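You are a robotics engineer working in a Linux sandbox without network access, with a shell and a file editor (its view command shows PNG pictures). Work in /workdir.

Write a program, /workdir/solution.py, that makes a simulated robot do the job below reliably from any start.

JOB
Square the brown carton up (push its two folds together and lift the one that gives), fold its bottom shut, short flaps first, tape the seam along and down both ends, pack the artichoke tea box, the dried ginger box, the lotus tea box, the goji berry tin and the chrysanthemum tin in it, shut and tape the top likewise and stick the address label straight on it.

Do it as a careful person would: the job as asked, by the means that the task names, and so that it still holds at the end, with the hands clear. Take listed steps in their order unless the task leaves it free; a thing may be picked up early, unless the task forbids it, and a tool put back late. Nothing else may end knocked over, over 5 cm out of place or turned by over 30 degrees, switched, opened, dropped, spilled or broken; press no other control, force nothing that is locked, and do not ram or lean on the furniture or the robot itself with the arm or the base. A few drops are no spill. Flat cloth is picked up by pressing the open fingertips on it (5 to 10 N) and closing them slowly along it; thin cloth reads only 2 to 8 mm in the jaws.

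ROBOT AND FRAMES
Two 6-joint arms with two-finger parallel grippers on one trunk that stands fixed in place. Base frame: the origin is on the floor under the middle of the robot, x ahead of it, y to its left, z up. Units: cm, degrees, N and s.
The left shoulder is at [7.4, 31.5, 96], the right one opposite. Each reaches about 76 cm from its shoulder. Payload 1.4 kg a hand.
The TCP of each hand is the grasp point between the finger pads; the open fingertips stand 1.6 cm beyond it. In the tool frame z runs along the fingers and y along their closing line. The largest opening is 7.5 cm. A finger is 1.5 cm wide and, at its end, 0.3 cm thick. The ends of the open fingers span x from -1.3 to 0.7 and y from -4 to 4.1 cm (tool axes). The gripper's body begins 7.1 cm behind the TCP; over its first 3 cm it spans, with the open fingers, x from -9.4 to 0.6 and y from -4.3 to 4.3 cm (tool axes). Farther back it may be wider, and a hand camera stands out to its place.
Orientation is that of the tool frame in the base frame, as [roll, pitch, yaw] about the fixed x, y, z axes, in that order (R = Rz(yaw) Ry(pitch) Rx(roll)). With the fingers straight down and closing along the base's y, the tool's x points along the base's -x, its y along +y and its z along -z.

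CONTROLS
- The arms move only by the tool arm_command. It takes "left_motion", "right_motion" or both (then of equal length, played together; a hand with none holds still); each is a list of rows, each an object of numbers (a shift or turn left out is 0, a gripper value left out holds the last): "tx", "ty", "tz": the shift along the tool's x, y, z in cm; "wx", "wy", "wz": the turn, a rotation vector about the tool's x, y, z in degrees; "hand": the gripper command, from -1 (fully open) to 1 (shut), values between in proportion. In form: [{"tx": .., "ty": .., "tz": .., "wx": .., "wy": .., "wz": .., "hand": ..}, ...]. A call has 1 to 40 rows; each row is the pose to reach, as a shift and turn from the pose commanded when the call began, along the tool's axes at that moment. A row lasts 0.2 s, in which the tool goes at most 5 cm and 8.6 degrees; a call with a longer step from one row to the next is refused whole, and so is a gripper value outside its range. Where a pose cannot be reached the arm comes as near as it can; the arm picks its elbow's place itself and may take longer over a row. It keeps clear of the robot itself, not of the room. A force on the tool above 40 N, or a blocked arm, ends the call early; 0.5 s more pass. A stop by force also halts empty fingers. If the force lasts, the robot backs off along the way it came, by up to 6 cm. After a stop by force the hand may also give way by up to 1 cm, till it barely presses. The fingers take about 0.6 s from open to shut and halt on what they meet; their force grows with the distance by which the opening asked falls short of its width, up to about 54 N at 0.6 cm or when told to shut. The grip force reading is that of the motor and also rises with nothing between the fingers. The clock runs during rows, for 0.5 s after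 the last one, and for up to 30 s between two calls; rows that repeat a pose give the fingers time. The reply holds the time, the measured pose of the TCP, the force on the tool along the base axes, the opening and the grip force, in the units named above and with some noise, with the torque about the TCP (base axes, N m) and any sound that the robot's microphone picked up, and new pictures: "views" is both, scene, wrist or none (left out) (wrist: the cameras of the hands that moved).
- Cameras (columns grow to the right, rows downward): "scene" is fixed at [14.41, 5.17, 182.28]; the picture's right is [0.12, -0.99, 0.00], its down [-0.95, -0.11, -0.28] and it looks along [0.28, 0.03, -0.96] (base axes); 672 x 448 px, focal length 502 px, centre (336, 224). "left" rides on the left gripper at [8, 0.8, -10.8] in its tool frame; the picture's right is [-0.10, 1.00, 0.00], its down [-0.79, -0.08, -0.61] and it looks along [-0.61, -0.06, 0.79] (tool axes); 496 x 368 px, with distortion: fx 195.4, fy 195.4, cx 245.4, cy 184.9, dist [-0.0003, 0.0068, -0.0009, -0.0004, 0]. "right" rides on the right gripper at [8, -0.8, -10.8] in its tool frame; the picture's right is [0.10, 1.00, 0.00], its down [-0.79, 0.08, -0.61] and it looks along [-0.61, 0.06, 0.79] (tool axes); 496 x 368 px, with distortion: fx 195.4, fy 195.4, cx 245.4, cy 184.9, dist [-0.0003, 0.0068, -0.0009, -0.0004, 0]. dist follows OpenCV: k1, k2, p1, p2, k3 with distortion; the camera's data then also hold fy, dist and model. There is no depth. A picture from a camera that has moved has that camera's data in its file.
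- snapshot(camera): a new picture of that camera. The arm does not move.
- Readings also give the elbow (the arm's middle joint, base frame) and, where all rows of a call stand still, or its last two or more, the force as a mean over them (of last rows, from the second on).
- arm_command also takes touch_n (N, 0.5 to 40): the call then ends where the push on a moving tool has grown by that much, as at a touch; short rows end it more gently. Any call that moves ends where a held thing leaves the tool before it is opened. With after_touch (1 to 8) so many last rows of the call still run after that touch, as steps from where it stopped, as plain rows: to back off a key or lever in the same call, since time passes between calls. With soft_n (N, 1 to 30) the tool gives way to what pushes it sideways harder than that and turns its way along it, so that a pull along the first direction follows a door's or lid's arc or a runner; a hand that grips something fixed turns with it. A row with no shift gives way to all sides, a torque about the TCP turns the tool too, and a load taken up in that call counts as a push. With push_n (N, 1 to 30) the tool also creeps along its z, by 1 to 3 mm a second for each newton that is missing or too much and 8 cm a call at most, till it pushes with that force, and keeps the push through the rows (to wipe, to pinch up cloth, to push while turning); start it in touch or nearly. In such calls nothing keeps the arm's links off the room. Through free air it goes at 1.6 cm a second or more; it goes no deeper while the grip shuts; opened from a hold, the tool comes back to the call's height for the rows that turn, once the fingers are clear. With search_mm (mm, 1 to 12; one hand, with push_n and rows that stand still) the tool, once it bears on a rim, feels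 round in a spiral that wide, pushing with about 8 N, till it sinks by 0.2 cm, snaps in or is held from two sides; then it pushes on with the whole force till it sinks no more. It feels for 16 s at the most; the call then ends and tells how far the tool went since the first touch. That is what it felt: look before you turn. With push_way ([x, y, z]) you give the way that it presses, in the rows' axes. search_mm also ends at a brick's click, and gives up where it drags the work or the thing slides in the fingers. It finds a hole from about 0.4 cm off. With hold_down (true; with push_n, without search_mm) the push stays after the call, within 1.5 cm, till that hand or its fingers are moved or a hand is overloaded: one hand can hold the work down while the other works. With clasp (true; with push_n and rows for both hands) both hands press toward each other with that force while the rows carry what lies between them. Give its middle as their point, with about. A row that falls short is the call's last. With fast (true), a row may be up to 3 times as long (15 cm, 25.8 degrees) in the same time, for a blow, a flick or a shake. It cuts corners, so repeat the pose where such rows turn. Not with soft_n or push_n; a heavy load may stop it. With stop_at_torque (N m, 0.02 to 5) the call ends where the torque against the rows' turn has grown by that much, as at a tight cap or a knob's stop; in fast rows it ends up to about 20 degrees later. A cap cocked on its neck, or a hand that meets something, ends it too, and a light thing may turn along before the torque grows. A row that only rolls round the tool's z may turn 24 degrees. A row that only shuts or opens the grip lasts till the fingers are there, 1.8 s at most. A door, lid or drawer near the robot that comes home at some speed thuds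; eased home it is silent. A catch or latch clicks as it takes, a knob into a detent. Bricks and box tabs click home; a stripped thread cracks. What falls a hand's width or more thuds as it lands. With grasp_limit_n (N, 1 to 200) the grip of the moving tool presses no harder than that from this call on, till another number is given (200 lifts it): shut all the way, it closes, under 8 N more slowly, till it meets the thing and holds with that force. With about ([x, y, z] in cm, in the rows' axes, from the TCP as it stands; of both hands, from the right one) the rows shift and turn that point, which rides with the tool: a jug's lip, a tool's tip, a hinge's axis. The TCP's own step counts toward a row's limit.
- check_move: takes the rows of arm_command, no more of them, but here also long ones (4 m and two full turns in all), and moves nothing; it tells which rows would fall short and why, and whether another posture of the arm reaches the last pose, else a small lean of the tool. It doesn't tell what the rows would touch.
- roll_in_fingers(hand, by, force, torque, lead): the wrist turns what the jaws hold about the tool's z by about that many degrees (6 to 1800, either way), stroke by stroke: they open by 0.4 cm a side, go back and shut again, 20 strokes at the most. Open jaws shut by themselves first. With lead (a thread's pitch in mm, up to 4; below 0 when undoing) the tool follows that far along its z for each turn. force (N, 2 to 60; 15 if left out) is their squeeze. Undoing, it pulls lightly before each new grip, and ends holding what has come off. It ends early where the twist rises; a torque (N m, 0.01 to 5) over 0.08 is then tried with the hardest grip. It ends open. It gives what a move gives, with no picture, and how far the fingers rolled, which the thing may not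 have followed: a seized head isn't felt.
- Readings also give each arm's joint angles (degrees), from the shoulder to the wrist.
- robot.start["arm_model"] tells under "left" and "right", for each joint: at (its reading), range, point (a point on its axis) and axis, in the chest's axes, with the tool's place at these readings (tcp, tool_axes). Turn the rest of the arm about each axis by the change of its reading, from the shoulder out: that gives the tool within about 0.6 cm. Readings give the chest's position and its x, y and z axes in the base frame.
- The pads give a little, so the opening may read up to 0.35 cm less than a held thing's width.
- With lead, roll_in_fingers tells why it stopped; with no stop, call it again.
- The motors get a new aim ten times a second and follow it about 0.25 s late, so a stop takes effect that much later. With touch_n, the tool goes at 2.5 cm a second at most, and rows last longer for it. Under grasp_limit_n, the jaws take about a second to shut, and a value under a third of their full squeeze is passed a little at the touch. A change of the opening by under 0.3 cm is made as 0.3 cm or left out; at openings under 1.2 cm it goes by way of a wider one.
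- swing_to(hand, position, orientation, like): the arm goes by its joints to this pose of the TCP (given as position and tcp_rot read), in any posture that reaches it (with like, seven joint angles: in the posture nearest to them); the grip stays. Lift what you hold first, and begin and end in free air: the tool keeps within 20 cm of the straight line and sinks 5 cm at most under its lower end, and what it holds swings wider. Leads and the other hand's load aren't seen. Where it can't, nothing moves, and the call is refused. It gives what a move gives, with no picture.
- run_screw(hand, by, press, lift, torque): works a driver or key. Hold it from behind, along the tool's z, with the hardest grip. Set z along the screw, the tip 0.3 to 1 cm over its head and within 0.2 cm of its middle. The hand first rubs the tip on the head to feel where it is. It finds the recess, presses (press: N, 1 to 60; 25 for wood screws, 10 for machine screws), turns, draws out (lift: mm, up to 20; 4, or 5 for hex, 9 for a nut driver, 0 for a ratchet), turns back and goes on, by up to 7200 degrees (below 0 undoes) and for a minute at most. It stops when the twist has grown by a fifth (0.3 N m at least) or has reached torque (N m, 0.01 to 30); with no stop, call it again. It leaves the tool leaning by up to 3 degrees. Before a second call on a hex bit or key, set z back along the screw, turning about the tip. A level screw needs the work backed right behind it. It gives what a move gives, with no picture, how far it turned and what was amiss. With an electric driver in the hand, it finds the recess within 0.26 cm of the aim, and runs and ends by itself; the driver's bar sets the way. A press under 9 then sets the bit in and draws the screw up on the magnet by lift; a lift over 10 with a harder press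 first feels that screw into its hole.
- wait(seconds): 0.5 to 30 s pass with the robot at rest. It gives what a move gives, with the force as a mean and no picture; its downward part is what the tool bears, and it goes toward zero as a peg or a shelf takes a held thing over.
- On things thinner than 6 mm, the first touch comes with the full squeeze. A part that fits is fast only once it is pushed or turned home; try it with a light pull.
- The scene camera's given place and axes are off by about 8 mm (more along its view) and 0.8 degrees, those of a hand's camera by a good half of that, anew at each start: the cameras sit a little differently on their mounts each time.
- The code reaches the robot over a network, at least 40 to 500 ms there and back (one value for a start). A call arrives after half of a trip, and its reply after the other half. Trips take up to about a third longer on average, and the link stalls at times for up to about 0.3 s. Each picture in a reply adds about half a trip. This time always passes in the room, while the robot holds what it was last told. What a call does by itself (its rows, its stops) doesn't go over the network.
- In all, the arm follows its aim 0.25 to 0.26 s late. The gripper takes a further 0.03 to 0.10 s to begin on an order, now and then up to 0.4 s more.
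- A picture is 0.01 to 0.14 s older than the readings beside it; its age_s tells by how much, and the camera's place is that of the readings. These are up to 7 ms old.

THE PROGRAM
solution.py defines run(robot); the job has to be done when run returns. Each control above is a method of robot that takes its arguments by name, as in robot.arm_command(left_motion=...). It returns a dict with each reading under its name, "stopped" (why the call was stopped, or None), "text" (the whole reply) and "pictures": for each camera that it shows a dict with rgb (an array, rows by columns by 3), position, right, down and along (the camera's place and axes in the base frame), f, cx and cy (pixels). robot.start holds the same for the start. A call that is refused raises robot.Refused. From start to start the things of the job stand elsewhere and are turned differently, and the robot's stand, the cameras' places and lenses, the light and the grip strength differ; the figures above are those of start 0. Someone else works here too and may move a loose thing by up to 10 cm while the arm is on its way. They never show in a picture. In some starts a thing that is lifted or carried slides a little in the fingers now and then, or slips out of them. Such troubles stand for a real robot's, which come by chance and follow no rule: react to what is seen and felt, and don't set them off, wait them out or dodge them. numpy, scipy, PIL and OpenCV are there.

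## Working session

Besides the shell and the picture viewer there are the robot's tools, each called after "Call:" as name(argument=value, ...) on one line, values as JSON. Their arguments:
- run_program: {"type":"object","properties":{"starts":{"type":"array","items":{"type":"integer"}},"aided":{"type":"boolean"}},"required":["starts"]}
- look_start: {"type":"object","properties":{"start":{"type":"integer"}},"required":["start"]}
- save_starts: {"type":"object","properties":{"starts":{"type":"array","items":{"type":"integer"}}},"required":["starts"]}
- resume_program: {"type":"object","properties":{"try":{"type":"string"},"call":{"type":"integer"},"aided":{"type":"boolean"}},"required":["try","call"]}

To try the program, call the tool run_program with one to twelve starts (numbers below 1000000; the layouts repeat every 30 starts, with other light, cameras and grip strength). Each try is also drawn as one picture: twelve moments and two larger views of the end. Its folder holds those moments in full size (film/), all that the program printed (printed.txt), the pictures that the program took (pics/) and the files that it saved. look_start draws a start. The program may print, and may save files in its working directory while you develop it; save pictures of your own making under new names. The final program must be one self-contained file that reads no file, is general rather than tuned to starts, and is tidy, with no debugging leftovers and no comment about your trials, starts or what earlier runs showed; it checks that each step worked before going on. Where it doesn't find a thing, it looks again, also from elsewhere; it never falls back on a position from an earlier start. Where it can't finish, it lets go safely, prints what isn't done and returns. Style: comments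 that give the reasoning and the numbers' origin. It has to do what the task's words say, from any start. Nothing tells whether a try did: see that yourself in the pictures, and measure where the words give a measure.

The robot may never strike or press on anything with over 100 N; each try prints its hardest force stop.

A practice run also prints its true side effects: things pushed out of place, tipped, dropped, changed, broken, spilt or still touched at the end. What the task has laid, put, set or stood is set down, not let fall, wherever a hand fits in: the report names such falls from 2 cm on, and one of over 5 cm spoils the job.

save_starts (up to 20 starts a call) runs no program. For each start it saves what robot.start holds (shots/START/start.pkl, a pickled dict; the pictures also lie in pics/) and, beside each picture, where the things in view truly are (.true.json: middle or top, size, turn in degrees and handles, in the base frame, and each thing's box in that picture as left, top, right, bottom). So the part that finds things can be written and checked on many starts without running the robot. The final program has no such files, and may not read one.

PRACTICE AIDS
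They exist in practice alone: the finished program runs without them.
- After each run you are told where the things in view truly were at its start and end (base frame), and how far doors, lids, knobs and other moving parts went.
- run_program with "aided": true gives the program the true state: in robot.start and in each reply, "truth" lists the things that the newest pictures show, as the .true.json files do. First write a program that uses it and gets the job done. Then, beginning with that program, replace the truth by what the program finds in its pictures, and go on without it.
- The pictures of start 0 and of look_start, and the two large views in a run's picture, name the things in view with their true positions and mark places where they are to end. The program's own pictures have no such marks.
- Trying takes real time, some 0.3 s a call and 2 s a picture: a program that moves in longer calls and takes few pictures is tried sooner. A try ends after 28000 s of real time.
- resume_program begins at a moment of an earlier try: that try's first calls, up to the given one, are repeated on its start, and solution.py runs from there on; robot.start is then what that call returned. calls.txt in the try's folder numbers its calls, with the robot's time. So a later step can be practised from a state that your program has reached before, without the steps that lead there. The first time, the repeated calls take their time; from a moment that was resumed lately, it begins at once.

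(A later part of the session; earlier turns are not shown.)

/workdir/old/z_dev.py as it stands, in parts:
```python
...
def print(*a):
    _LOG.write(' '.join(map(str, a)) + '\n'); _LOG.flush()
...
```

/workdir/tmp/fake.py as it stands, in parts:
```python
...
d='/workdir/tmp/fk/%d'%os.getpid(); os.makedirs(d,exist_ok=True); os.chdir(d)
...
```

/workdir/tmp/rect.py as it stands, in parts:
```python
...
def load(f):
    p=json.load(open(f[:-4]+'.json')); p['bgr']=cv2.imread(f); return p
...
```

```bash
cd /workdir && sed -n 271,530p src/g_job.py; cat tmp/ov.py tmp/sub.py tmp/mo.py tmp/res.py
```

```text
        if 0:  #D
            arms.move(**{s: [point @ clasping(s, 9) for point in way[1:]] for s in SIDES}, speed=7, spin=25)
        arms.move(**{s: [way[-1] @ clasping(s), way[-1] @ clasping(s, off=2.5)] for s in SIDES}, speed=5)
        self.carton.turn_over()
        self.carton.place = end
        self.eyes.carton()

    # ------------------------------------------------------------ folding

    def fold_shut(self):
        self.fold_short_flaps()
        self.fold_long_flaps()

    def roll(self, side, wall, angle):
        """From over a flap's edge: pinch it and turn it in."""
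        arms, rim, start = self.arms, self.carton.rim, self.carton.flaps['upper', wall]
        arms.move(**{side: [rim @ rolling(wall, start, back) for back in (4, 0)]}, speed=7)
        if not 0.1 < arms.grip(side, 0) < 0.8:
            raise Trouble('the %s flap is not between the fingers' % wall)
        show(self, 'pinched')  #D
        arms.move(**{side: [rim @ rolling(wall, a, force=-3 * Z) for a in np.linspace(start, angle, 6)[1:]]}, speed=6, spin=24)
        show(self, 'rolled ' + wall); self.eyes.film()  #D

    def lag(self, side, normal):
        """How far a fingertip has stayed behind, along a direction in the carton's axes."""
        return (self.arms.tip(side) - self.arms.goal[side] @ TIP) @ self.carton.rim.R @ normal

    def fold_short_flaps(self):
        """Crease each in the fingers: pushed, a new crease shoves the light carton away. Then push both
        at once, so that the pushes cancel, and well past flat: they spring back by two fifths."""
        arms = self.arms
        for wall in ('right', 'left'):
            arms.travel(opening=dict(left=4, right=0), left=self.carton.rim @ rolling(wall, 0, 5), right=REST['right'])
            self.eyes.carton()
            self.roll('left', wall, 40)
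            arms.move(left=[self.carton.rim @ rolling(wall, angle) for angle in (31, 22)], speed=8, spin=30)
            arms.grip('left', 2.5)
            arms.move(left=self.carton.rim @ rolling(wall, 22, 4.5), speed=10)
            self.carton.set_flaps(20, wall)
        arms.travel(opening=dict(left=0, right=0), **{s: self.carton.rim @ folding_short(s, 20, off=3.5) for s in SIDES})
        self.eyes.carton()
        rim, force, before = self.carton.rim, dict.fromkeys(SIDES, 4.0), 20
        arms.move(**{s: [rim @ folding_short(s, 20, off=off) for off in (1.2, -0.2)] for s in SIDES}, speed=5)
        for angle in (45, 85, 126):
            for _ in range(3):
                arms.move(**{s: [rim @ folding_short(s, a, force[s]) for a in ((before + angle) / 2, angle)] for s in SIDES}, speed=7)
                lags, before = {s: self.lag(s, flap_normal(s, angle)) for s in SIDES}, angle
                force = {s: float(np.clip(force[s] + 1.3 * lags[s], 2, 10)) for s in SIDES}  # the arms give 1 cm to 1.3 N
                show(self, 'short%d' % angle, f1(force.values()))  #D
                if max(lags.values()) < 0.7:
                    break
        arms.move(**{s: [rim @ folding_short(s, 100, force[s] / 2), rim @ folding_short(s, 70), rim @ folding_short(s, 60, off=2),
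                         rim @ folding_short(s, 60, off=2) + 6 * Z] for s in SIDES}, speed=10)
        self.carton.set_flaps(70, 'left', 'right')

    def fold_long_flaps(self):
        """A long flap jams on short flaps that stand up, so the left hand holds those down until the near
        flap lies on them, and then the near flap. Ends with the right hand holding both long flaps shut."""
        arms = self.arms
        arms.travel(opening=dict(left=7.5, right=4), left=self.carton.rim @ holding_short(10), right=self.carton.rim @ rolling('near', 0, 5))
        self.eyes.carton()
        rim = self.carton.rim
        arms.move(left=[rim @ holding_short(4), rim @ holding_short(0, 2.5)], speed=7)
        force = self.fold_long_flap('near', 60, 6.5)
        arms.move(left=[rim @ holding_short(2), rim @ holding_short(5)], speed=10)
        arms.move(left=[rim @ holding_near(4), rim @ holding_near(1.5)], opening=dict(left=0), speed=12)
        arms.move(left=[rim @ holding_near(), rim @ holding_near(0, force + 1)], speed=5)
        arms.move(right=[rim @ pressing('near'), rim @ pressing('near') + 4 * Z, rim @ rolling('far', 20, 5), rim @ rolling('far', 0, 5)],
                  opening=dict(right=4), speed=12)
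        show(self, 'near held'); self.eyes.film()  #D
        self.fold_long_flap('far', 62, force)
        arms.move(left=[rim @ holding_near(), rim @ holding_near(8)], right=rim @ pressing('far', 90, 11), speed=8)
        self.carton.set_flaps(90, *OUT)
        self.eyes.carton()

    def fold_long_flap(self, wall, rolled, force):
        """The hand cannot turn all the way with the flap. It opens and turns back, which brings
        the inner finger out from under it, and pushes it home. Gives the force that this took."""
        arms, rim = self.arms, self.carton.rim
        self.roll('right', wall, rolled)
        arms.move(right=[rim @ rolling(wall, rolled - 12, force=-share * force * flap_normal(wall, rolled), hand=hand)
                         for hand, share in ((rolled - 20, 0.3), (20, 0.5), (0, 0.55))], opening=dict(right=BOTH), speed=8)
        show(self, 'unrolled'); self.eyes.film()  #D
        way = (rolled, 75, 90)
        for _ in range(3):
            arms.move(right=[rim @ pressing(wall, angle, force) for angle in way], speed=6)
            lag, way = self.lag('right', Z), (90,)
            show(self, wall + '90', '%.1f' % force)  #D
            if lag < 0.4:
                return force
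            force = min(force + 0.8 + 1.3 * lag, 11)
        if lag > 1.2:
            raise Trouble('the %s flap does not go down' % wall)
        return force

    # ------------------------------------------------------------ taping

    def take_gun(self):
        arms, world = self.arms, self.world
        arms.travel(opening=dict(left=5), left=world.gun @ GUN_GRIP + 9 * Z)
        self.eyes.gun()
        gun = world.gun
        self.gun_home = self.gun_home or gun
        arms.move(left=[gun @ GUN_GRIP + 4 * Z, gun @ GUN_GRIP], speed=8)
        if not 1.8 < arms.grip('left', 0, grasp_limit_n=200) < 2.8:
            raise Trouble('the tape gun is not between the fingers')
        world.gun, self.gun_grip = None, GUN_GRIP
        arms.load['left'], arms.held['left'] = (GUN_WEIGHT * Z, GUN_GRIP.inv() @ GUN_BALANCE), self.gun_balls()
        arms.move(left=gun @ GUN_GRIP + 9 * Z, speed=10)

    def put_gun_back(self):
        arms, home = self.arms, self.gun_home @ self.gun_grip
        arms.travel(left=home + 8 * Z)
        arms.move(left=[home + 2.5 * Z, home], speed=7)
        arms.load['left'], arms.held['left'] = None, np.zeros((0, 4))
        arms.move(left=home, speed=4)
        arms.grip('left', 5)
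        self.world.gun = self.gun_home
        arms.move(left=home + 9 * Z, speed=12)

    def tape(self):
        """A short piece holds the flaps, so that the right hand can get out of the way of the whole strip."""
        arms, rim = self.arms, self.carton.rim
        self.take_gun()
        roller, sag = self.gun_grip.inv().p, 0.8  # the gun hangs lower than the joints tell

        def gun(y, z, lean, onward=0, down=0):
            return rim @ (gun_over(y, z + sag, lean) @ self.gun_grip).pushing((0, onward, -down), roller)

        def roller_at():
            return rim.inv() @ (arms.pose('left') @ roller)

        arms.travel(left=gun(1.2, TOP + 4, 12))
        self.eyes.carton()
        rim = self.carton.rim
        arms.move(left=[gun(1.2, TOP + 1.5, 12), gun(1.2, TOP - 0.3, 12), gun(1.2, TOP, 12, 0, 5)], speed=4, rest=2)
        show(self, 'tack', f1(roller_at()))  #D
        sag = float(np.clip(roller_at()[2] - TOP, -0.5, 2))
        arms.move(left=[gun(8, TOP, 15, 1, 5), gun(8.5, TOP + 1, 15)], speed=4)
        arms.move(left=gun(8.5, TOP + 13, 20), speed=8)  # the tape tears on the blade once 12 cm hang free
        arms.move(right=[rim @ pressing('far'), rim @ pressing('far') + 5 * Z], speed=5)
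        show(self, 'tacked'); self.eyes.film()  #D
        arms.move(right=[rim @ bracing(up=3), rim @ bracing(up=1)], opening=dict(right=0))
        arms.move(right=[rim @ bracing(up=-0.3), rim @ bracing(force=10)], speed=5)
        y, z, lean, _, _ = TAPE_RIGHT[0]
        arms.move(left=[gun(0, TOP + 4, 12), gun(y - 1.5, TOP + 2, lean), gun(y - 1.7, z, lean)], speed=12)
        show(self, 'before', f1(roller_at())); self.eyes.film()  #D
        arms.move(left=[gun(y, z, lean), gun(*TAPE_RIGHT[0])], speed=3, rest=2)
        show(self, 'wall', f1(roller_at()))  #D
        shift = float(np.clip(roller_at()[1] - y, -1, 1))
        for part in (TAPE_RIGHT[1:], TAPE_TOP[:2], TAPE_TOP[2:4], TAPE_TOP[4:], TAPE_LEFT[:2], TAPE_LEFT[2:]):
            arms.move(left=[gun(y + shift, z, lean, onward, down) for y, z, lean, onward, down in part], speed=4, spin=25)
            show(self, 'tape', f1(roller_at())); self.eyes.film()  #D
            if part == TAPE_TOP[2:4]:
                arms.move(right=[rim @ bracing(), rim @ bracing(up=1.5), rim @ bracing(0, 1.5), rim @ bracing(0, -0.3), rim @ bracing(0, force=10)], speed=8)
        y, z, lean, _, _ = TAPE_LEFT[-1]
        self.eyes.snap('left', 'right', tag='tail')  #D
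        arms.move(left=[gun(y + shift + 2.5, z, lean), gun(y + 3, z + 6, 40), gun(y + 2, z + 14, 25)], speed=8)
        show(self, 'torn', f1(roller_at()))  #D
        arms.move(right=[rim @ bracing(0), rim @ bracing(0, 4)], speed=8)
        self.put_gun_back()
        self.eyes.carton()

    # ------------------------------------------------------------ packing

    def pack(self):
        slots = {kind: list(places) for kind, places in SLOTS.items()}
        self.arms.travel(right=REST['right'])
        while self.world.goods:
            shoulder = self.arms.chain['left'].points[0]
            name = min(self.world.goods, key=lambda name: norm(self.world.goods[name].p - shoulder))
            self.put_in(name, slots['box' if GOODS[name] is BOX else 'tin'].pop(0))

    def grasp_for(self, name, pitch):
        """Across a box or a tin, from the easiest side. Out of reach, the hand leans toward it."""
        pose, size = self.world.goods[name], GOODS[name]
        ways = [(yaw, lean) for yaw in ((0, 180) if size is BOX else range(0, 360, 15)) for lean in range(-30, 31, 5)]
        grasps = [Pose(GRIP_UP * Z, turn(yaw * Z) @ turn(lean * X) @ tool(0, pitch)) for yaw, lean in ways]
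        poses = [pose @ grasp + up * Z for grasp in grasps for up in (0, 7)]
        eases = self.arms.ease('left', poses, self.world.room(without=[pose]), hand_balls(size[1] + 1.6)).reshape(-1, 2).min(1)
        pick = int(np.argmax(np.minimum(eases, 1) - 0.02 * np.abs(ways)[:, 1]))
        note('grasp', name, ways[pick], 'ease %.1f' % eases[pick])  #D
        return grasps[pick]

    def put_in(self, name, slot):
        arms, world, width = self.arms, self.world, GOODS[name][1]
        grasp = self.grasp_for(name, slot[2])
        arms.travel(opening=dict(left=7.2), left=world.goods[name] @ grasp + 7 * Z)
        self.eyes.good(name)
        grasp = world.goods[name] @ grasp
        arms.move(left=[grasp + 3.5 * Z, grasp], speed=7, rest=1)
        if abs(arms.grip('left', 0, grasp_limit_n=12) - width) > 0.7:
            raise Trouble('the %s is not between the fingers' % name)
        show(self, 'grip', name)  #D
        del world.goods[name]
        middle = vec(0, 0, 0) - tool(0, slot[2]).T @ (GRIP_UP * Z)
        along = tool(0, slot[2]).T @ X * (GOODS[name][0] - width) / 2
        arms.held['left'] = beads(middle - along, middle + along, 2.9, 2)
        arms.move(left=grasp + 7 * Z, speed=10)
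        arms.travel(left=self.carton.rim @ packing(slot, OVER_FLAPS))
        self.eyes.carton()
        rim = self.carton.rim
        arms.move(left=[rim @ packing(slot, up) for up in (OVER_FLAPS - 1, 11, 5)], speed=10)
        show(self, 'in', name); self.eyes.film()  #D
        arms.move(left=rim @ packing(slot, -0.4), speed=5, rest=1)
        show(self, 'set', name)  #D
        arms.grip('left', width + 0.7, grasp_limit_n=200)
        arms.held['left'] = np.zeros((0, 4))
        arms.move(left=[rim @ packing(slot, up) for up in (5, 11, OVER_FLAPS)], speed=12)
        show(self, 'out', name); self.eyes.film()  #D

    # ------------------------------------------------------------ the label

    def take_label(self):
        """Gives the hand's pose in the label's axes."""
        arms, world = self.arms, self.world
        blocks = world.room(without=[world.label]) + list(self.carton.plates().values())
        poses = [world.label @ Pose(shift) @ grip for grip in LABEL_GRIPS for shift in (0 * X, -4 * X, 8 * Z - 4 * X)]
        eases = arms.ease('right', poses, blocks, hand_balls(3)).reshape(-1, 3).min(1)
        grip = LABEL_GRIPS[int(np.argmax(np.minimum(eases, 1.5)))]
        note('grasp label', int(np.argmax(np.minimum(eases, 1.5))), 'ease %.1f' % eases.max())  #D
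        arms.travel(opening=dict(right=3), left=REST['left'], right=world.label @ Pose(-4 * X) @ grip)
        self.eyes.label()
        label = world.label
        arms.move(right=[label @ Pose(-3 * X) @ grip, label @ grip], speed=5)
        arms.grip('right', 0)
        show(self, 'label', 'address label'); self.eyes.film()  #D
        arms.move(right=[label @ Pose(shift) @ grip for shift in ((-1.5, 0, 1.5), (-3, 0, 5), (-4, 0, 9))], speed=5)
        show(self, 'peeled', 'address label'); self.eyes.snap('scene', 'right', tag='peeled')  #D
        arms.held['right'] = np.vstack([beads((x, 0, 1), (x, 0, 10), 2, 3) for x in (-2, 2)])
        return grip

    def label(self):
        """The label clings to the lower finger, so the left hand holds it down while that one draws out."""
        arms = self.arms
        grip = self.take_label()
        arms.travel(opening=dict(left=0), left=self.carton.rim @ smoothing(9, 0, 7), right=self.carton.rim @ labelling(grip, 10))
        self.eyes.carton()
        rim = self.carton.rim
        show(self, 'over', 'address label')  #D
        for up in (6, 4, 2, 0):
            arms.move(right=rim @ labelling(grip, up), speed=5)
            show(self, 'down', 'address label'); self.eyes.snap('scene', 'left', tag='label%d' % up)  #D
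        arms.move(left=[rim @ smoothing(3, 0, 3), rim @ smoothing(3, 0), rim @ smoothing(3, 0, 0, 6)], speed=6, rest=2)
        show(self, 'held', 'address label')  #D
        arms.move(right=rim @ labelling(grip, 0.5), opening=dict(right=1.2), rest=2)
        arms.move(right=[rim @ Pose(shift) @ labelling(grip, 0.5) for shift in ((0, -3, 0.2), (0, -6, 1.5), (0, -8, 6))], speed=4)
        arms.held['right'] = np.zeros((0, 4))
        show(self, 'free', 'address label'); self.eyes.snap('scene', 'left', 'right', tag='free')  #D
        arms.travel(right=REST['right'])
        for across, way in ((0, (3, -5)), (2.4, (0, 5)), (2.4, (0, -5)), (-2.4, (0, 5)), (-2.4, (0, -5))):
            first, last = way
            arms.move(left=[rim @ smoothing(first, across, 1.5 * bool(across)), rim @ smoothing(first, across, 0, 5), rim @ smoothing(last, across, 0, 5),
                            rim @ smoothing(last, across, 1.5)], speed=6)
        show(self, 'smoothed', 'address label')  #D
        arms.move(left=rim @ smoothing(0, 0, 8))
        arms.travel(**REST)
        self.eyes.snap('scene', 'left', 'right', tag='end')  #D
"""ov.py run picnumbers...: overlay the true carton and the fingertips (by readings) on pictures"""
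import sys,json,glob,pickle,os,importlib.util,numpy as np,cv2
os.makedirs('/workdir/tmp/fk/x',exist_ok=True); os.chdir('/workdir/tmp/fk/x')
sp=importlib.util.spec_from_file_location('sol','/workdir/solution.py'); S=importlib.util.module_from_spec(sp); sp.loader.exec_module(S)
run=sys.argv[1]; D=[json.loads(l) for l in open('/workdir/runs/%s/dat.jsonl'%run)]
P=[d for d in D if 'pic' in d]; fs=[f for f in sorted(glob.glob('/workdir/runs/%s/pics/*.png'%run)) if '/000_' not in f]; assert len(P)==len(fs),(len(P),len(fs))
ims=[]
for k in sys.argv[2:]:
    i=[j for j,f in enumerate(fs) if os.path.basename(f).startswith(k)][0]; f=fs[i]; cam=json.load(open(f[:-4]+'.json')); e=P[min(i+3,len(P)-1)]['expect']; e=P[i]['expect']
    c=S.Carton(S.spot(*e['p'][:2],e['yaw']),e['lying'],e['shear']); c.flaps=dict(zip(c.flaps,e['flaps']))
    im=cv2.resize(cv2.imread(f),None,fx=1.5,fy=1.5); R=np.array([cam['right'],cam['down'],cam['along']])
    def pr(p): q=(p-np.array(cam['position']))@R.T; return (q[...,:2]/q[...,2:]*cam['f']+[cam['cx'],cam['cy']])*1.5
    for b in c.plates().values():
        C=b.pose@(np.array([(0,-1,-1),(0,1,-1),(0,1,1),(0,-1,1)])*b.half)
        for a,d in zip(C,np.roll(C,1,0)):
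            for p in np.linspace(a,d,25):
                if (p-cam['position'])@R[2]>1: cv2.circle(im,tuple(map(int,pr(p))),1,(0,255,0),-1)
    ims.append(im if 'scene' in f else im[::-1,::-1])
cv2.imwrite('/workdir/tmp/a.png',np.hstack([i[:552,:744] for i in ims]))
def sub(p,*pairs):
    s=open(('/workdir/'+p if '/' in p else '/workdir/src/'+p)).read()
    for a,b in pairs:
        assert a in s,a
        s=s.replace(a,b)
    open(('/workdir/'+p if '/' in p else '/workdir/src/'+p),'w').write(s)
def between(p,a,b,new):
    s=open(('/workdir/'+p if '/' in p else '/workdir/src/'+p)).read(); i=s.index(a); j=s.index(b,i+1) if b else len(s)
    open(('/workdir/'+p if '/' in p else '/workdir/src/'+p),'w').write(s[:i]+new+s[j:])
import cv2, numpy as np, sys, os
# usage: mo.py out cols scale files...
out,cols,sc=sys.argv[1],int(sys.argv[2]),float(sys.argv[3])
ims=[]
for f in sys.argv[4:]:
    im=cv2.imread(f); 
    ims.append((im,os.path.basename(f)[:-4]))
h=int(max(i.shape[0] for i,_ in ims)*sc); w=int(max(i.shape[1] for i,_ in ims)*sc)
rows=(len(ims)+cols-1)//cols
M=np.zeros((rows*h,cols*w,3),np.uint8)
for k,(im,n) in enumerate(ims):
    im=cv2.resize(im,None,fx=sc,fy=sc,interpolation=cv2.INTER_AREA if sc<1 else cv2.INTER_CUBIC)[:h,:w]
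    cv2.putText(im,n,(3,13),0,0.45,(0,255,255),1,cv2.LINE_AA)
    M[k//cols*h:k//cols*h+im.shape[0],k%cols*w:k%cols*w+im.shape[1]]=im
cv2.imwrite(out,M)
"""res.py RUN:STEP ... -> tmp/r.py with the states; prints the calls to resume from"""
import sys,json
R=[]
for a in sys.argv[1:]:
    run,step=a.split(':'); d=[d for d in map(json.loads,open('/workdir/runs/%s/dat.jsonl'%run)) if d.get('step')==int(step)][-1]
    R.append(d); print(run,d['name'],'call',d['state']['n'])
open('/workdir/tmp/r.py','w').write('\nRESUME = json.loads(%r)\n'%json.dumps(R))
```

```bash
cd /workdir && ls runs/025_start0/pics | tr '\n' ' '; echo; ls runs | tr '\n' ' '; python3 -c "
import json
for t in json.load(open('shots/29/pics/000_scene.true.json')) if 0 else []: pass
"; ls shots/29 shots/29/pics; python3 - <<'E'
import json,glob
f=glob.glob('/workdir/shots/29/**/*scene.true.json',recursive=True)[0]
T=json.load(open(f))
for t in (T if isinstance(T,list) else T.get('things',T)): print({k:v for k,v in t.items() if k!='box'})
E
```

```text
000_left.json 000_left.png 000_right.json 000_right.png 000_scene.json 000_scene.png 002_scene.json 002_scene.png 003_left.json 003_left.png 004_right.json 004_right.png 006_scene.json 006_scene.png 007_left.json 007_left.png 008_right.json 008_right.png 013_scene.json 013_scene.png 014_left.json 014_left.png 015_right.json 015_right.png 017_scene.json 017_scene.png 018_left.json 018_left.png 019_right.json 019_right.png 024_scene.json 024_scene.png 025_left.json 025_left.png 026_right.json 026_right.png 028_scene.json 028_scene.png 029_left.json 029_left.png 030_right.json 030_right.png 050_scene.json 050_scene.png 051_left.json 051_left.png 052_right.json 052_right.png 054_scene.json 054_scene.png 055_left.json 055_left.png 056_right.json 056_right.png 066_scene.json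 066_scene.png 067_left.json 067_left.png 068_right.json 068_right.png 070_scene.json 070_scene.png 071_left.json 071_left.png 072_right.json 072_right.png 080_scene.json 080_scene.png 081_left.json 081_left.png 082_right.json 082_right.png 084_scene.json 084_scene.png 085_left.json 085_left.png 086_right.json 086_right.png 091_scene.json 091_scene.png 094_scene.json 094_scene.png 100_scene.json 100_scene.png 105_scene.json 105_scene.png 109_scene.json 109_scene.png 110_left.json 110_left.png 111_right.json 111_right.png 113_scene.json 113_scene.png 114_left.json 114_left.png 120_scene.json 120_scene.png 121_left.json 121_left.png 122_right.json 122_right.png 128_scene.json 128_scene.png 138_scene.json 138_scene.png 
003_start0 004_start29 005_start12 005_start26 005_start27 005_start29 006_start12 006_start26 006_start27 006_start29 007_start12 007_start26 007_start27 007_start29 009_start119 009_start149 009_start179 009_start209 009_start239 009_start269 009_start29 009_start299 009_start329 009_start359 009_start59 009_start89 010_start119 010_start149 010_start179 010_start29 010_start59 010_start89 011_start119 011_start179 011_start29 011_start89 012_start119 012_start29 012_start89 013_start119 013_start29 013_start89 014_start119 014_start29 014_start89 015_start89 016_start89 017_start89 018_start89 019_start89 020_start179 020_start29 020_start329 021_start179 022_start179 023_start179 024_start179 025_start0 025_start17 025_start18 025_start21 025_start29 025_start7 026_start0 026_start17 026_start18 026_start2 026_start21 026_start29 026_start7 027_start1 027_start17 027_start18 027_start2 027_start21 027_start24 027_start7 shots/29:
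pics
start.pkl

shots/29/pics:
000_left.json
000_left.png
000_left.true.json
000_right.json
000_right.png
000_right.true.json
000_scene.json
000_scene.png
000_scene.true.json
{'name': 'brown carton', 'centre': [46.8, 1.0, 74.2], 'size': [22.0, 10.1, 0.4], 'yaw': -90.0, 'tilt': 0, 'foot_top_z': [74.0, 74.3]}
{'name': 'artichoke tea box', 'centre': [65.0, 31.5, 76.8], 'size': [7.8, 4.6, 4.0], 'yaw': -90.0, 'tilt': 0, 'foot_top_z': [74.8, 78.8]}
{'name': 'brown carton inside', 'top': [42.3, 1.0, 81.8], 'size': [20.8, 13.8], 'yaw': -90.0}
{'name': 'dried ginger box', 'centre': [57.6, 31.5, 76.8], 'size': [7.8, 4.6, 4.0], 'yaw': -90.0, 'tilt': 0, 'foot_top_z': [74.8, 78.8]}
{'name': 'lotus tea box', 'centre': [50.2, 31.5, 76.8], 'size': [7.8, 4.6, 4.0], 'yaw': -90.0, 'tilt': 0, 'foot_top_z': [74.8, 78.8]}
{'name': 'goji berry tin', 'centre': [62.8, 20.7, 76.8], 'size': [5.3, 5.3, 4.0], 'yaw': -90.0, 'tilt': 0, 'foot_top_z': [74.8, 78.8]}
{'name': 'chrysanthemum tin', 'centre': [52.8, 20.7, 76.8], 'size': [5.3, 5.3, 4.0], 'yaw': -90.0, 'tilt': 0, 'foot_top_z': [74.8, 78.8]}
{'name': 'address label', 'centre': [57.7, -31.5, 81.5], 'size': [7.6, 11.4, 0.0], 'yaw': -90.0, 'tilt': 0, 'foot_top_z': [81.4, 81.6]}
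{'name': 'brown carton right bottom flap', 'centre': [38.3, -17.5, 74.4], 'handles': [[35.3, -15.1, 74.4]], 'moves': 'turns', 'axis': [0.0, 1.0, -0.03], 'pivot': [42.1, -17.5, 74.4], 'now': -0.0, 'shut_open': [90.0, 0.0]}
{'name': 'brown carton back bottom flap', 'centre': [37.9, -14.0, 75.1], 'handles': [[34.9, -17.6, 75.1]], 'moves': 'turns', 'axis': [0.0, -1.0, 0.0], 'pivot': [41.7, -14.0, 75.1], 'now': 0.0, 'shut_open': [90.0, 0.0]}
{'name': 'label feeder', 'centre': [60.3, -31.5, 77.7], 'size': [12.0, 11.8, 7.5], 'yaw': -90.0, 'tilt': 0, 'foot_top_z': [74.0, 81.5]}
{'name': 'red tape gun', 'centre': [39.3, 29.0, 76.9], 'size': [30.7, 12.5, 5.8], 'yaw': -90.0, 'tilt': 0, 'foot_top_z': [74.0, 79.8], 'handles': [[37.6, 38.4, 76.9]]}
{'name': 'brown carton back wall', 'centre': [46.8, -14.0, 75.1], 'moves': 'turns', 'axis': [-1.0, 0.0, 0.0], 'pivot': [46.8, -25.0, 74.9], 'now': 178.0, 'shut_open': [90.0, 0.0]}
{'name': 'water cooler cool paddle', 'centre': [64.3, 59.5, 80.1], 'handles': [[64.1, 59.5, 78.7]], 'moves': 'turns', 'axis': [0.0, -1.0, 0.0], 'pivot': [64.6, 59.5, 83.6], 'now': -0.0, 'shut_open': [0.0, 22.0]}
{'name': 'water cooler cold paddle', 'centre': [64.3, 70.5, 80.1], 'handles': [[64.1, 70.5, 78.7]], 'moves': 'turns', 'axis': [0.0, -1.0, 0.0], 'pivot': [64.6, 70.5, 83.6], 'now': -0.0, 'shut_open': [0.0, 22.0]}
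{'name': 'brown carton back top flap', 'centre': [55.7, -14.0, 75.1], 'handles': [[58.7, -14.0, 75.1]], 'moves': 'turns', 'axis': [0.0, 1.0, 0.0], 'pivot': [51.9, -14.0, 75.1], 'now': 0.0, 'shut_open': [90.0, 0.0]}
```

```bash
cd /workdir && python3 - <<'E'
import cv2,glob
f=sorted(glob.glob('runs/026_start0/pics/*scene.png'))[1]
im=cv2.imread(f); print(f)
cv2.imwrite('tmp/a.png',cv2.resize(im,None,fx=2,fy=2,interpolation=cv2.INTER_CUBIC))
E
```

```text
runs/026_start0/pics/002_scene.png
```

View /workdir/tmp/a.png

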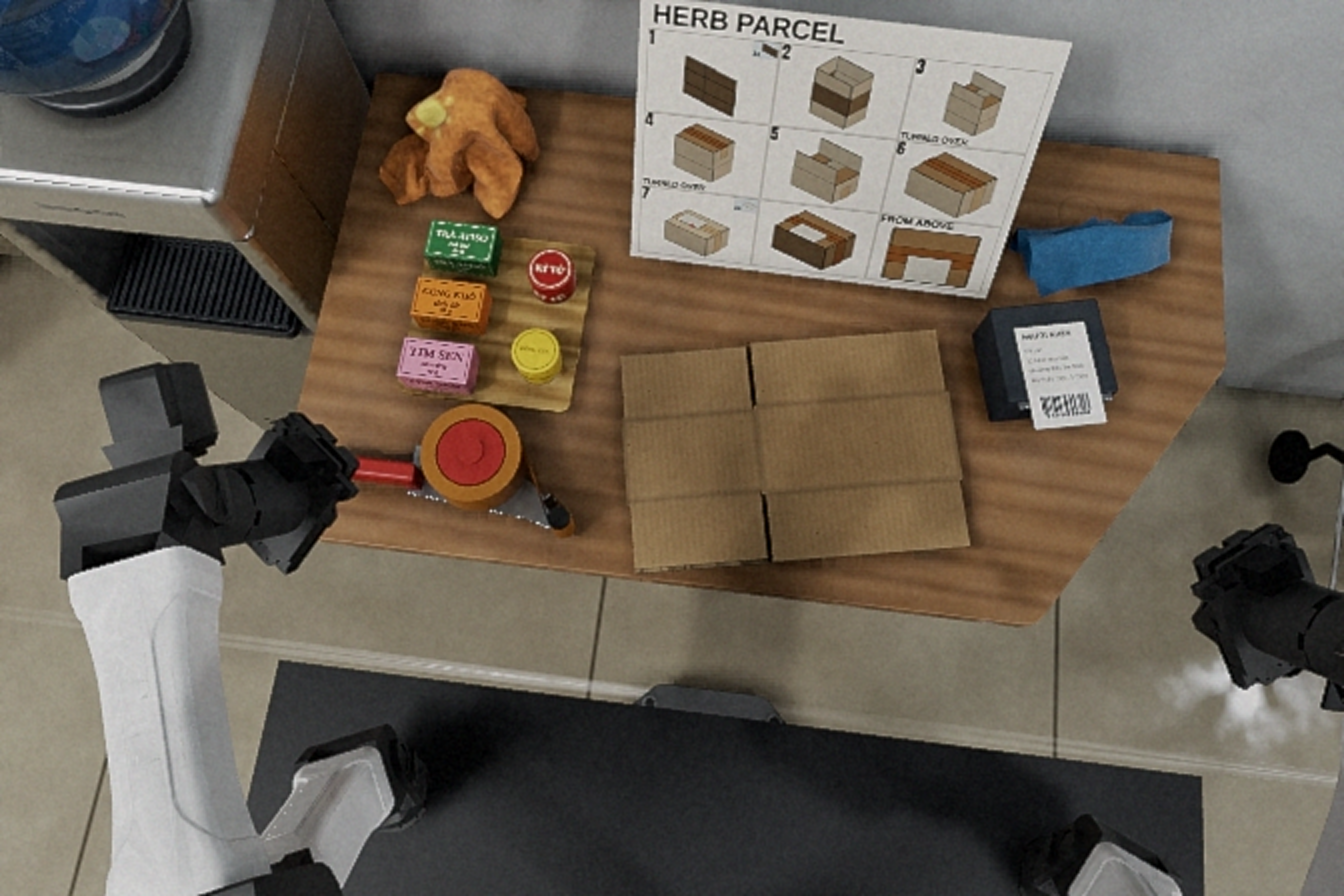

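```bash
cd /workdir && python3 - <<'E'
import cv2,glob,numpy as np
ims=[cv2.imread('runs/026_start0/pics/'+f)[::-1,::-1] for f in ('003_left.png','004_right.png')]
fs=sorted(glob.glob('runs/025_start0/pics/*left.png')); print(fs[-4:])
ims+= [cv2.imread(f)[::-1,::-1] for f in ('runs/025_start0/pics/114_left.png','runs/025_start0/pics/081_left.png')]
M=np.vstack([np.hstack(ims[:2]),np.hstack(ims[2:])])
cv2.imwrite('tmp/a.png',cv2.resize(M,None,fx=1.5,fy=1.5,interpolation=cv2.INTER_CUBIC))
E
```

```text
['runs/025_start0/pics/085_left.png', 'runs/025_start0/pics/110_left.png', 'runs/025_start0/pics/114_left.png', 'runs/025_start0/pics/121_left.png']
```

View /workdir/tmp/a.png

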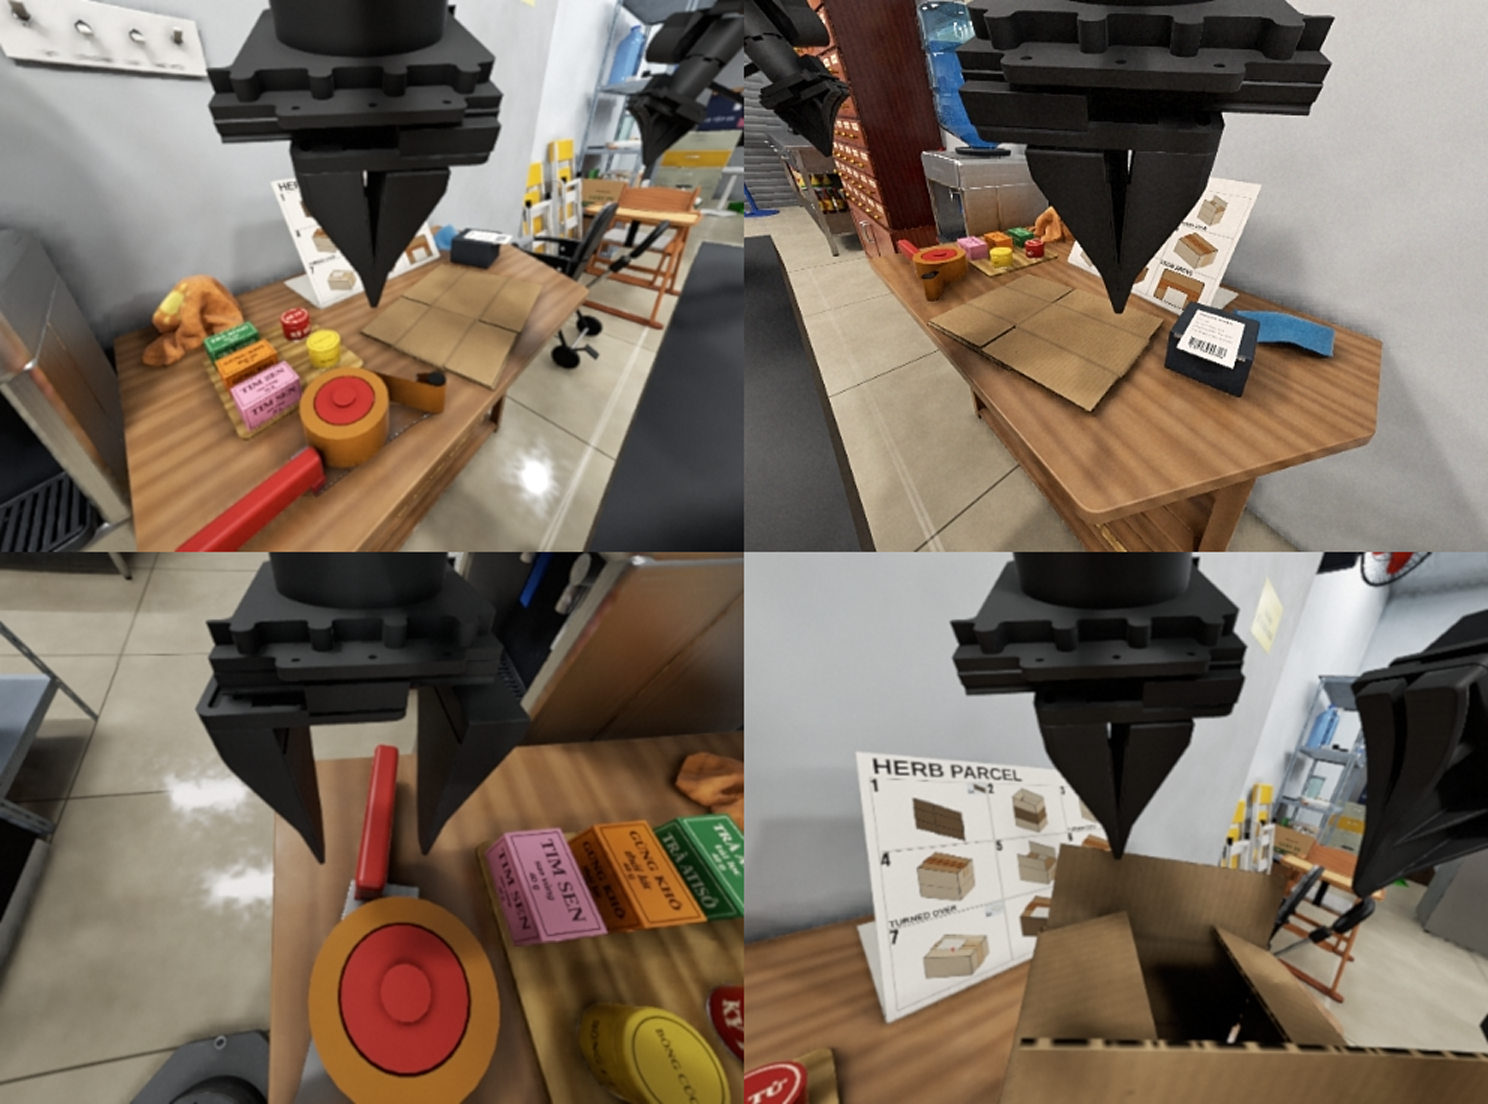

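```bash
cd /workdir && for r in 025_start0 026_start0 027_start7; do python3 - $r <<'E'
import json,sys
D=[json.loads(l) for l in open('/workdir/runs/%s/dat.jsonl'%sys.argv[1])]
P=[d for d in D if 'pic' in d]; print(sys.argv[1],len(D),len(P),P[5], [ (d['step'],d['name'],d['state']['n']) for d in D if 'step' in d])
E
done; cat runs/026_start0/pics/003_left.json; python3 - <<'E'
import pickle
s=pickle.load(open('/workdir/shots/3/start.pkl','rb'))
print({k:(v if k not in('pictures','text','arm_model') else '..') for k,v in s.items()}); print({k:v for k,v in s['pictures']['left'].items() if k!='rgb'}); print({k:v for k,v in s['pictures']['scene'].items() if k!='rgb'})
E
for r in runs/02[567]*; do echo -n "$r $(ls $r/pics/*.png | wc -l); "; done; cat tmp/fake.py
```

```text
025_start0 177 50 {'pic': 'right', 'n': 8, 'tag': 'carton', 'expect': {'p': [46.230195697690355, -3.8577190201763996, 74.0], 'yaw': 11.0, 'lying': True, 'shear': 2.0, 'flaps': [0.0, 0.0, 0.0, -0.0, 0.0, 0.0, 0.0, 0.0]}} [(0, 'finding the things', 0), (1, 'squaring the carton', 4), (2, 'standing it bottom up', 46), (3, 'folding the bottom shut', 60), (4, 'taping the bottom', 98)]
026_start0 218 62 {'pic': 'right', 'n': 8, 'tag': 'carton', 'expect': {'p': [46.230195697690355, -3.8577190201763996, 74.0], 'yaw': 11.0, 'lying': True, 'shear': 2.0, 'flaps': [0.0, 0.0, 0.0, -0.0, 0.0, 0.0, 0.0, 0.0]}} [(0, 'finding the things', 0), (1, 'squaring the carton', 4), (2, 'standing it bottom up', 36), (3, 'folding the bottom shut', 50), (4, 'taping the bottom', 88), (5, 'laying it on its side', 133)]
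027_start7 212 62 {'pic': 'right', 'n': 8, 'tag': 'carton', 'expect': {'p': [31.883485905140716, -6.95437044625523, 74.0], 'yaw': 6.000000000000001, 'lying': True, 'shear': 2.0, 'flaps': [0.0, 0.0, 0.0, -0.0, 0.0, 0.0, 0.0, 0.0]}} [(0, 'finding the things', 0), (1, 'squaring the carton', 4), (2, 'standing it bottom up', 85), (3, 'folding the bottom shut', 100)]
{"position": [17.65, 43.16, 108.55], "right": [0.6397, 0.7676, 0.0394], "down": [0.3351, -0.3247, 0.8845], "along": [0.6918, -0.5526, -0.4649], "f": 195.4, "cx": 245.4, "cy": 184.9, "fy": 195.4, "dist": [-0.0003, 0.0068, -0.0009, -0.0004, 0], "model": "radial", "age_s": 0.1}{'stopped': None, 'text': '..', 'clock': 0.0, 'left_position': [21.57, 50.61, 102.29], 'left_tcp_rot': [178.8, -0.5, -179.9], 'left_wrist_force': [0.8, 0.7, 0.6], 'left_ft_torque': [0.06, 0.01, -0.01], 'left_width': 7.51, 'left_grip_force': 0.1, 'left_joint angles': [-45.3, 3.5, 0.0, 91.4, 84.7, 91.2, -45.2], 'left_elbow': [8.5, 32.5, 122.41], 'right_position': [29.1, -41.04, 95.39], 'right_tcp_rot': [-179.1, -0.8, -180.0], 'right_wrist_force': [-0.4, -0.4, -0.4], 'right_ft_torque': [-0.02, -0.01, 0.0], 'right_width': 7.51, 'right_grip_force': 0.1, 'right_joint angles': [-21.2, 6.1, 0.0, 104.3, 70.1, 91.2, -21.2], 'right_elbow': [10.4, -31.71, 122.3], 'chest position': [0.0, -0.02, 96.0], 'chest axes': [[1.0, -0.0004, 0.0], [0.0004, 1.0, 0.0], [0.0, 0.0, 1.0]], 'pictures': '..', 'arm_model': '..'}
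{'position': array([ 13.73,  51.09, 113.2 ]), 'right': array([0.0974, 0.995 , 0.0198]), 'down': array([ 0.7929, -0.0896,  0.6029]), 'along': array([ 0.6016, -0.043 , -0.7977]), 'f': 195.4, 'cx': 245.4, 'cy': 184.9, 'fy': 195.4, 'dist': array([-0.0003,  0.0068, -0.0009, -0.0004,  0.    ]), 'model': 'radial', 'age_s': 0.033}
{'position': array([ 13.21,   8.84, 181.83]), 'right': array([-0.3831, -0.9237,  0.    ]), 'down': array([-0.8857,  0.3673, -0.284 ]), 'along': array([ 0.2623, -0.1088, -0.9588]), 'f': 555.7, 'cx': 336.0, 'cy': 224.0, 'age_s': 0.05}
runs/025_start0 53; runs/025_start17 79; runs/025_start18 61; runs/025_start21 85; runs/025_start29 56; runs/025_start7 73; runs/026_start0 65; runs/026_start17 83; runs/026_start18 65; runs/026_start2 65; runs/026_start21 77; runs/026_start29 65; runs/026_start7 31; runs/027_start1 41; runs/027_start17 34; runs/027_start18 42; runs/027_start2 42; runs/027_start21 42; runs/027_start24 42; runs/027_start7 65; """offline stand-in: python tmp/fake.py STARTS [-v]: kinematics + clearance only"""
import sys,pickle,json,os,glob,importlib.util,numpy as np,re
d='/workdir/tmp/fk/%d'%os.getpid(); os.makedirs(d,exist_ok=True); os.chdir(d)
sp=importlib.util.spec_from_file_location('sol','/workdir/solution.py'); S=importlib.util.module_from_spec(sp); sp.loader.exec_module(S)
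from scipy.spatial.transform import Rotation
S.STIFFNESS=S.STIFFNESS*1e4
class Refused(Exception): pass
def truth(n):
    L=lambda k:{t['name']:t for f in sorted(glob.glob('/workdir/shots/%d/pics/000_*.true.json'%k)) for t in json.load(open(f))['things']}
    T,N=L(n),L(29); sh=np.round((np.array(T['lotus tea box']['centre'])-N['lotus tea box']['centre'])/5)*5 if n not in(2,24) else np.array([-5*(n==2),0,0])
    for k in('red tape gun','brown carton',*S.GOODS):
        if k not in T: T[k]=dict(N[k],centre=(N[k]['centre']+sh).tolist())
    T['back wall']=dict(name='back wall',now=178)
    return [t for k,t in T.items() if not k.startswith('brown carton ')]
class Fake:
    Refused=Refused; FAKE=1
    def __init__(s,n):
        s.start=pickle.load(open('/workdir/shots/%d/start.pkl'%n,'rb')); s.start['truth']=truth(n)
        s.K={h:S.Chain(s.start,h) for h in S.SIDES}; s.T={h:s.K[h].pose(np.array(s.start[h+'_joint angles'])[S.JOINTS]) for h in S.SIDES}; s.w={h:7.5 for h in S.SIDES}; s.t=0
        s.T={h:S.Pose(s.start[h+'_position'],Rotation.from_euler('xyz',s.start[h+'_tcp_rot'],degrees=True).as_matrix()) for h in S.SIDES}
    def reply(s,text='',stopped=None):
        r=dict(s.start,text=text,stopped=stopped,clock=s.t)
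        for h in S.SIDES:
            T=s.T[h]; r[h+'_position']=T.p.tolist(); r[h+'_tcp_rot']=Rotation.from_matrix(T.R).as_euler('xyz',degrees=True).tolist(); r[h+'_joint angles']=np.insert(s.K[h].solve([T])[0],2,0).tolist(); r[h+'_width']=s.w[h]
        return r
    def snapshot(s,camera): s.t+=.2; return s.reply()
    def wait(s,seconds): s.t+=seconds; return s.reply()
    def swing_to(s,**k): return s.reply()
    def arm_command(s,left_motion=None,right_motion=None,**kw):
        M={h:m for h,m in(('left',left_motion),('right',right_motion)) if m}; n=len(next(iter(M.values()))); W={}; B={}; w=s.job.world
        f=sys._getframe(); names=[]
        while f: names.append((f.f_code.co_name,f.f_lineno,f.f_locals)); f=f.f_back
        top=[x for x in names if x[2].get('self') is s.job][0]; travel=any(x[0]=='travel' for x in names)
        for h in S.SIDES:
            P=[s.T[h]@S.Pose([r['tx'],r['ty'],r['tz']],S.turn([r['wx'],r['wy'],r['wz']])) for r in M[h]] if h in M else [s.T[h]]*n
            for a,b in zip([s.T[h]]+P,P):
                dd,an=a.gap(b)
                if dd>5 or an>8.6: raise Refused('long row %s %.1f %.1f'%(h,dd,an))
            s.T[h]=P[-1]
            if h in M and 'hand' in M[h][-1]:
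                s.w[h]=(1-M[h][-1]['hand'])*3.75
                if s.w[h]==0 and not travel: s.w[h]={'stand_up':.3,'roll':.3,'take_gun':2.2,'put_in':top[2].get('width'),'take_label':.02}.get(top[0],0)
            Q=s.K[h].solve(P); B[h]=s.K[h].body(Q,np.vstack([S.hand_balls(s.w[h]),s.job.arms.held[h]]))
            if h not in M: continue
            m=np.minimum(Q-s.K[h].low,s.K[h].high-Q).min(0); W['%s j%d'%(h[0],m.argmin()+1)]=(m.min(),4)
            near=[p for p in [w.gun,w.label,*w.goods.values()] if p and not travel and top[0] in('put_in','take_gun','put_gun_back','take_label') and S.norm(p.p-s.T[h].p)<(22 if p is w.gun and 'gun' in top[0] else 11 if p is w.label else 9 if p is top[2].get('self').world.goods.get(top[2].get('name')) else 0)]
            for b in w.room(without=near): W['%s %s'%(h[0],'x'.join('%.0f'%v for v in b.half*2))]=min(W.get('%s %s'%(h[0],'x'.join('%.0f'%v for v in b.half*2)),(99,0)),(b.gap(B[h][:,4:]).min(),.5))
            if w.corner:
                W[h[0]+' table']=(w.table().gap(B[h][:,4:]).min(),1 if travel else -1.6)
                if travel: W[h[0]+' carton']=(min(b.gap(B[h][:,4:]).min() for b in w.carton.plates().values()),1)
        W['arms']=(S.gap_between(B['left'],B['right']).min(),3)
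        s.t+=.2*n+.8; bad=' '.join('%s=%.1f'%(k,v) for k,(v,lim) in W.items() if v<lim)
        return s.reply('CLEAR %s:%d%s '%(top[0],top[1],'T'*travel)+bad if bad else '')
if __name__=='__main__':
    for n in eval('[%s]'%sys.argv[1]) if ':' not in sys.argv[1] else range(*map(int,sys.argv[1].split(':'))):
        f=Fake(n); S._LOG.seek(0); S._LOG.truncate(); S.DEV.update(n=0,T={})
        try: S.run(f)
        finally:
            L=open('log.txt').read().split('\n'); worst={}
            if '-v' in sys.argv: print('\n'.join(l for l in L if re.search('CLEAR|place|==|route|grasp|TROUBLE',l)))
            for a in L:
                m=re.search(r'CLEAR (\w+):\d+(T?) (.*)',a)
                for k,v in re.findall(r'([a-z]+ ?[\w]*)=(-?[\d.]+)',m[3]) if m else []: key=m[1][:11]+m[2]+':'+k.replace(' ','.'); worst[key]=min(worst.get(key,99),float(v))
            print(n,'t%.0f'%f.t,'E',*[l.split('ease ')[1] for l in L if l.startswith('place')],'G',*[l.split('ease ')[1] for l in L if l.startswith('grasp')],*['%s=%.1f'%k for k in worst.items()],flush=True)
```

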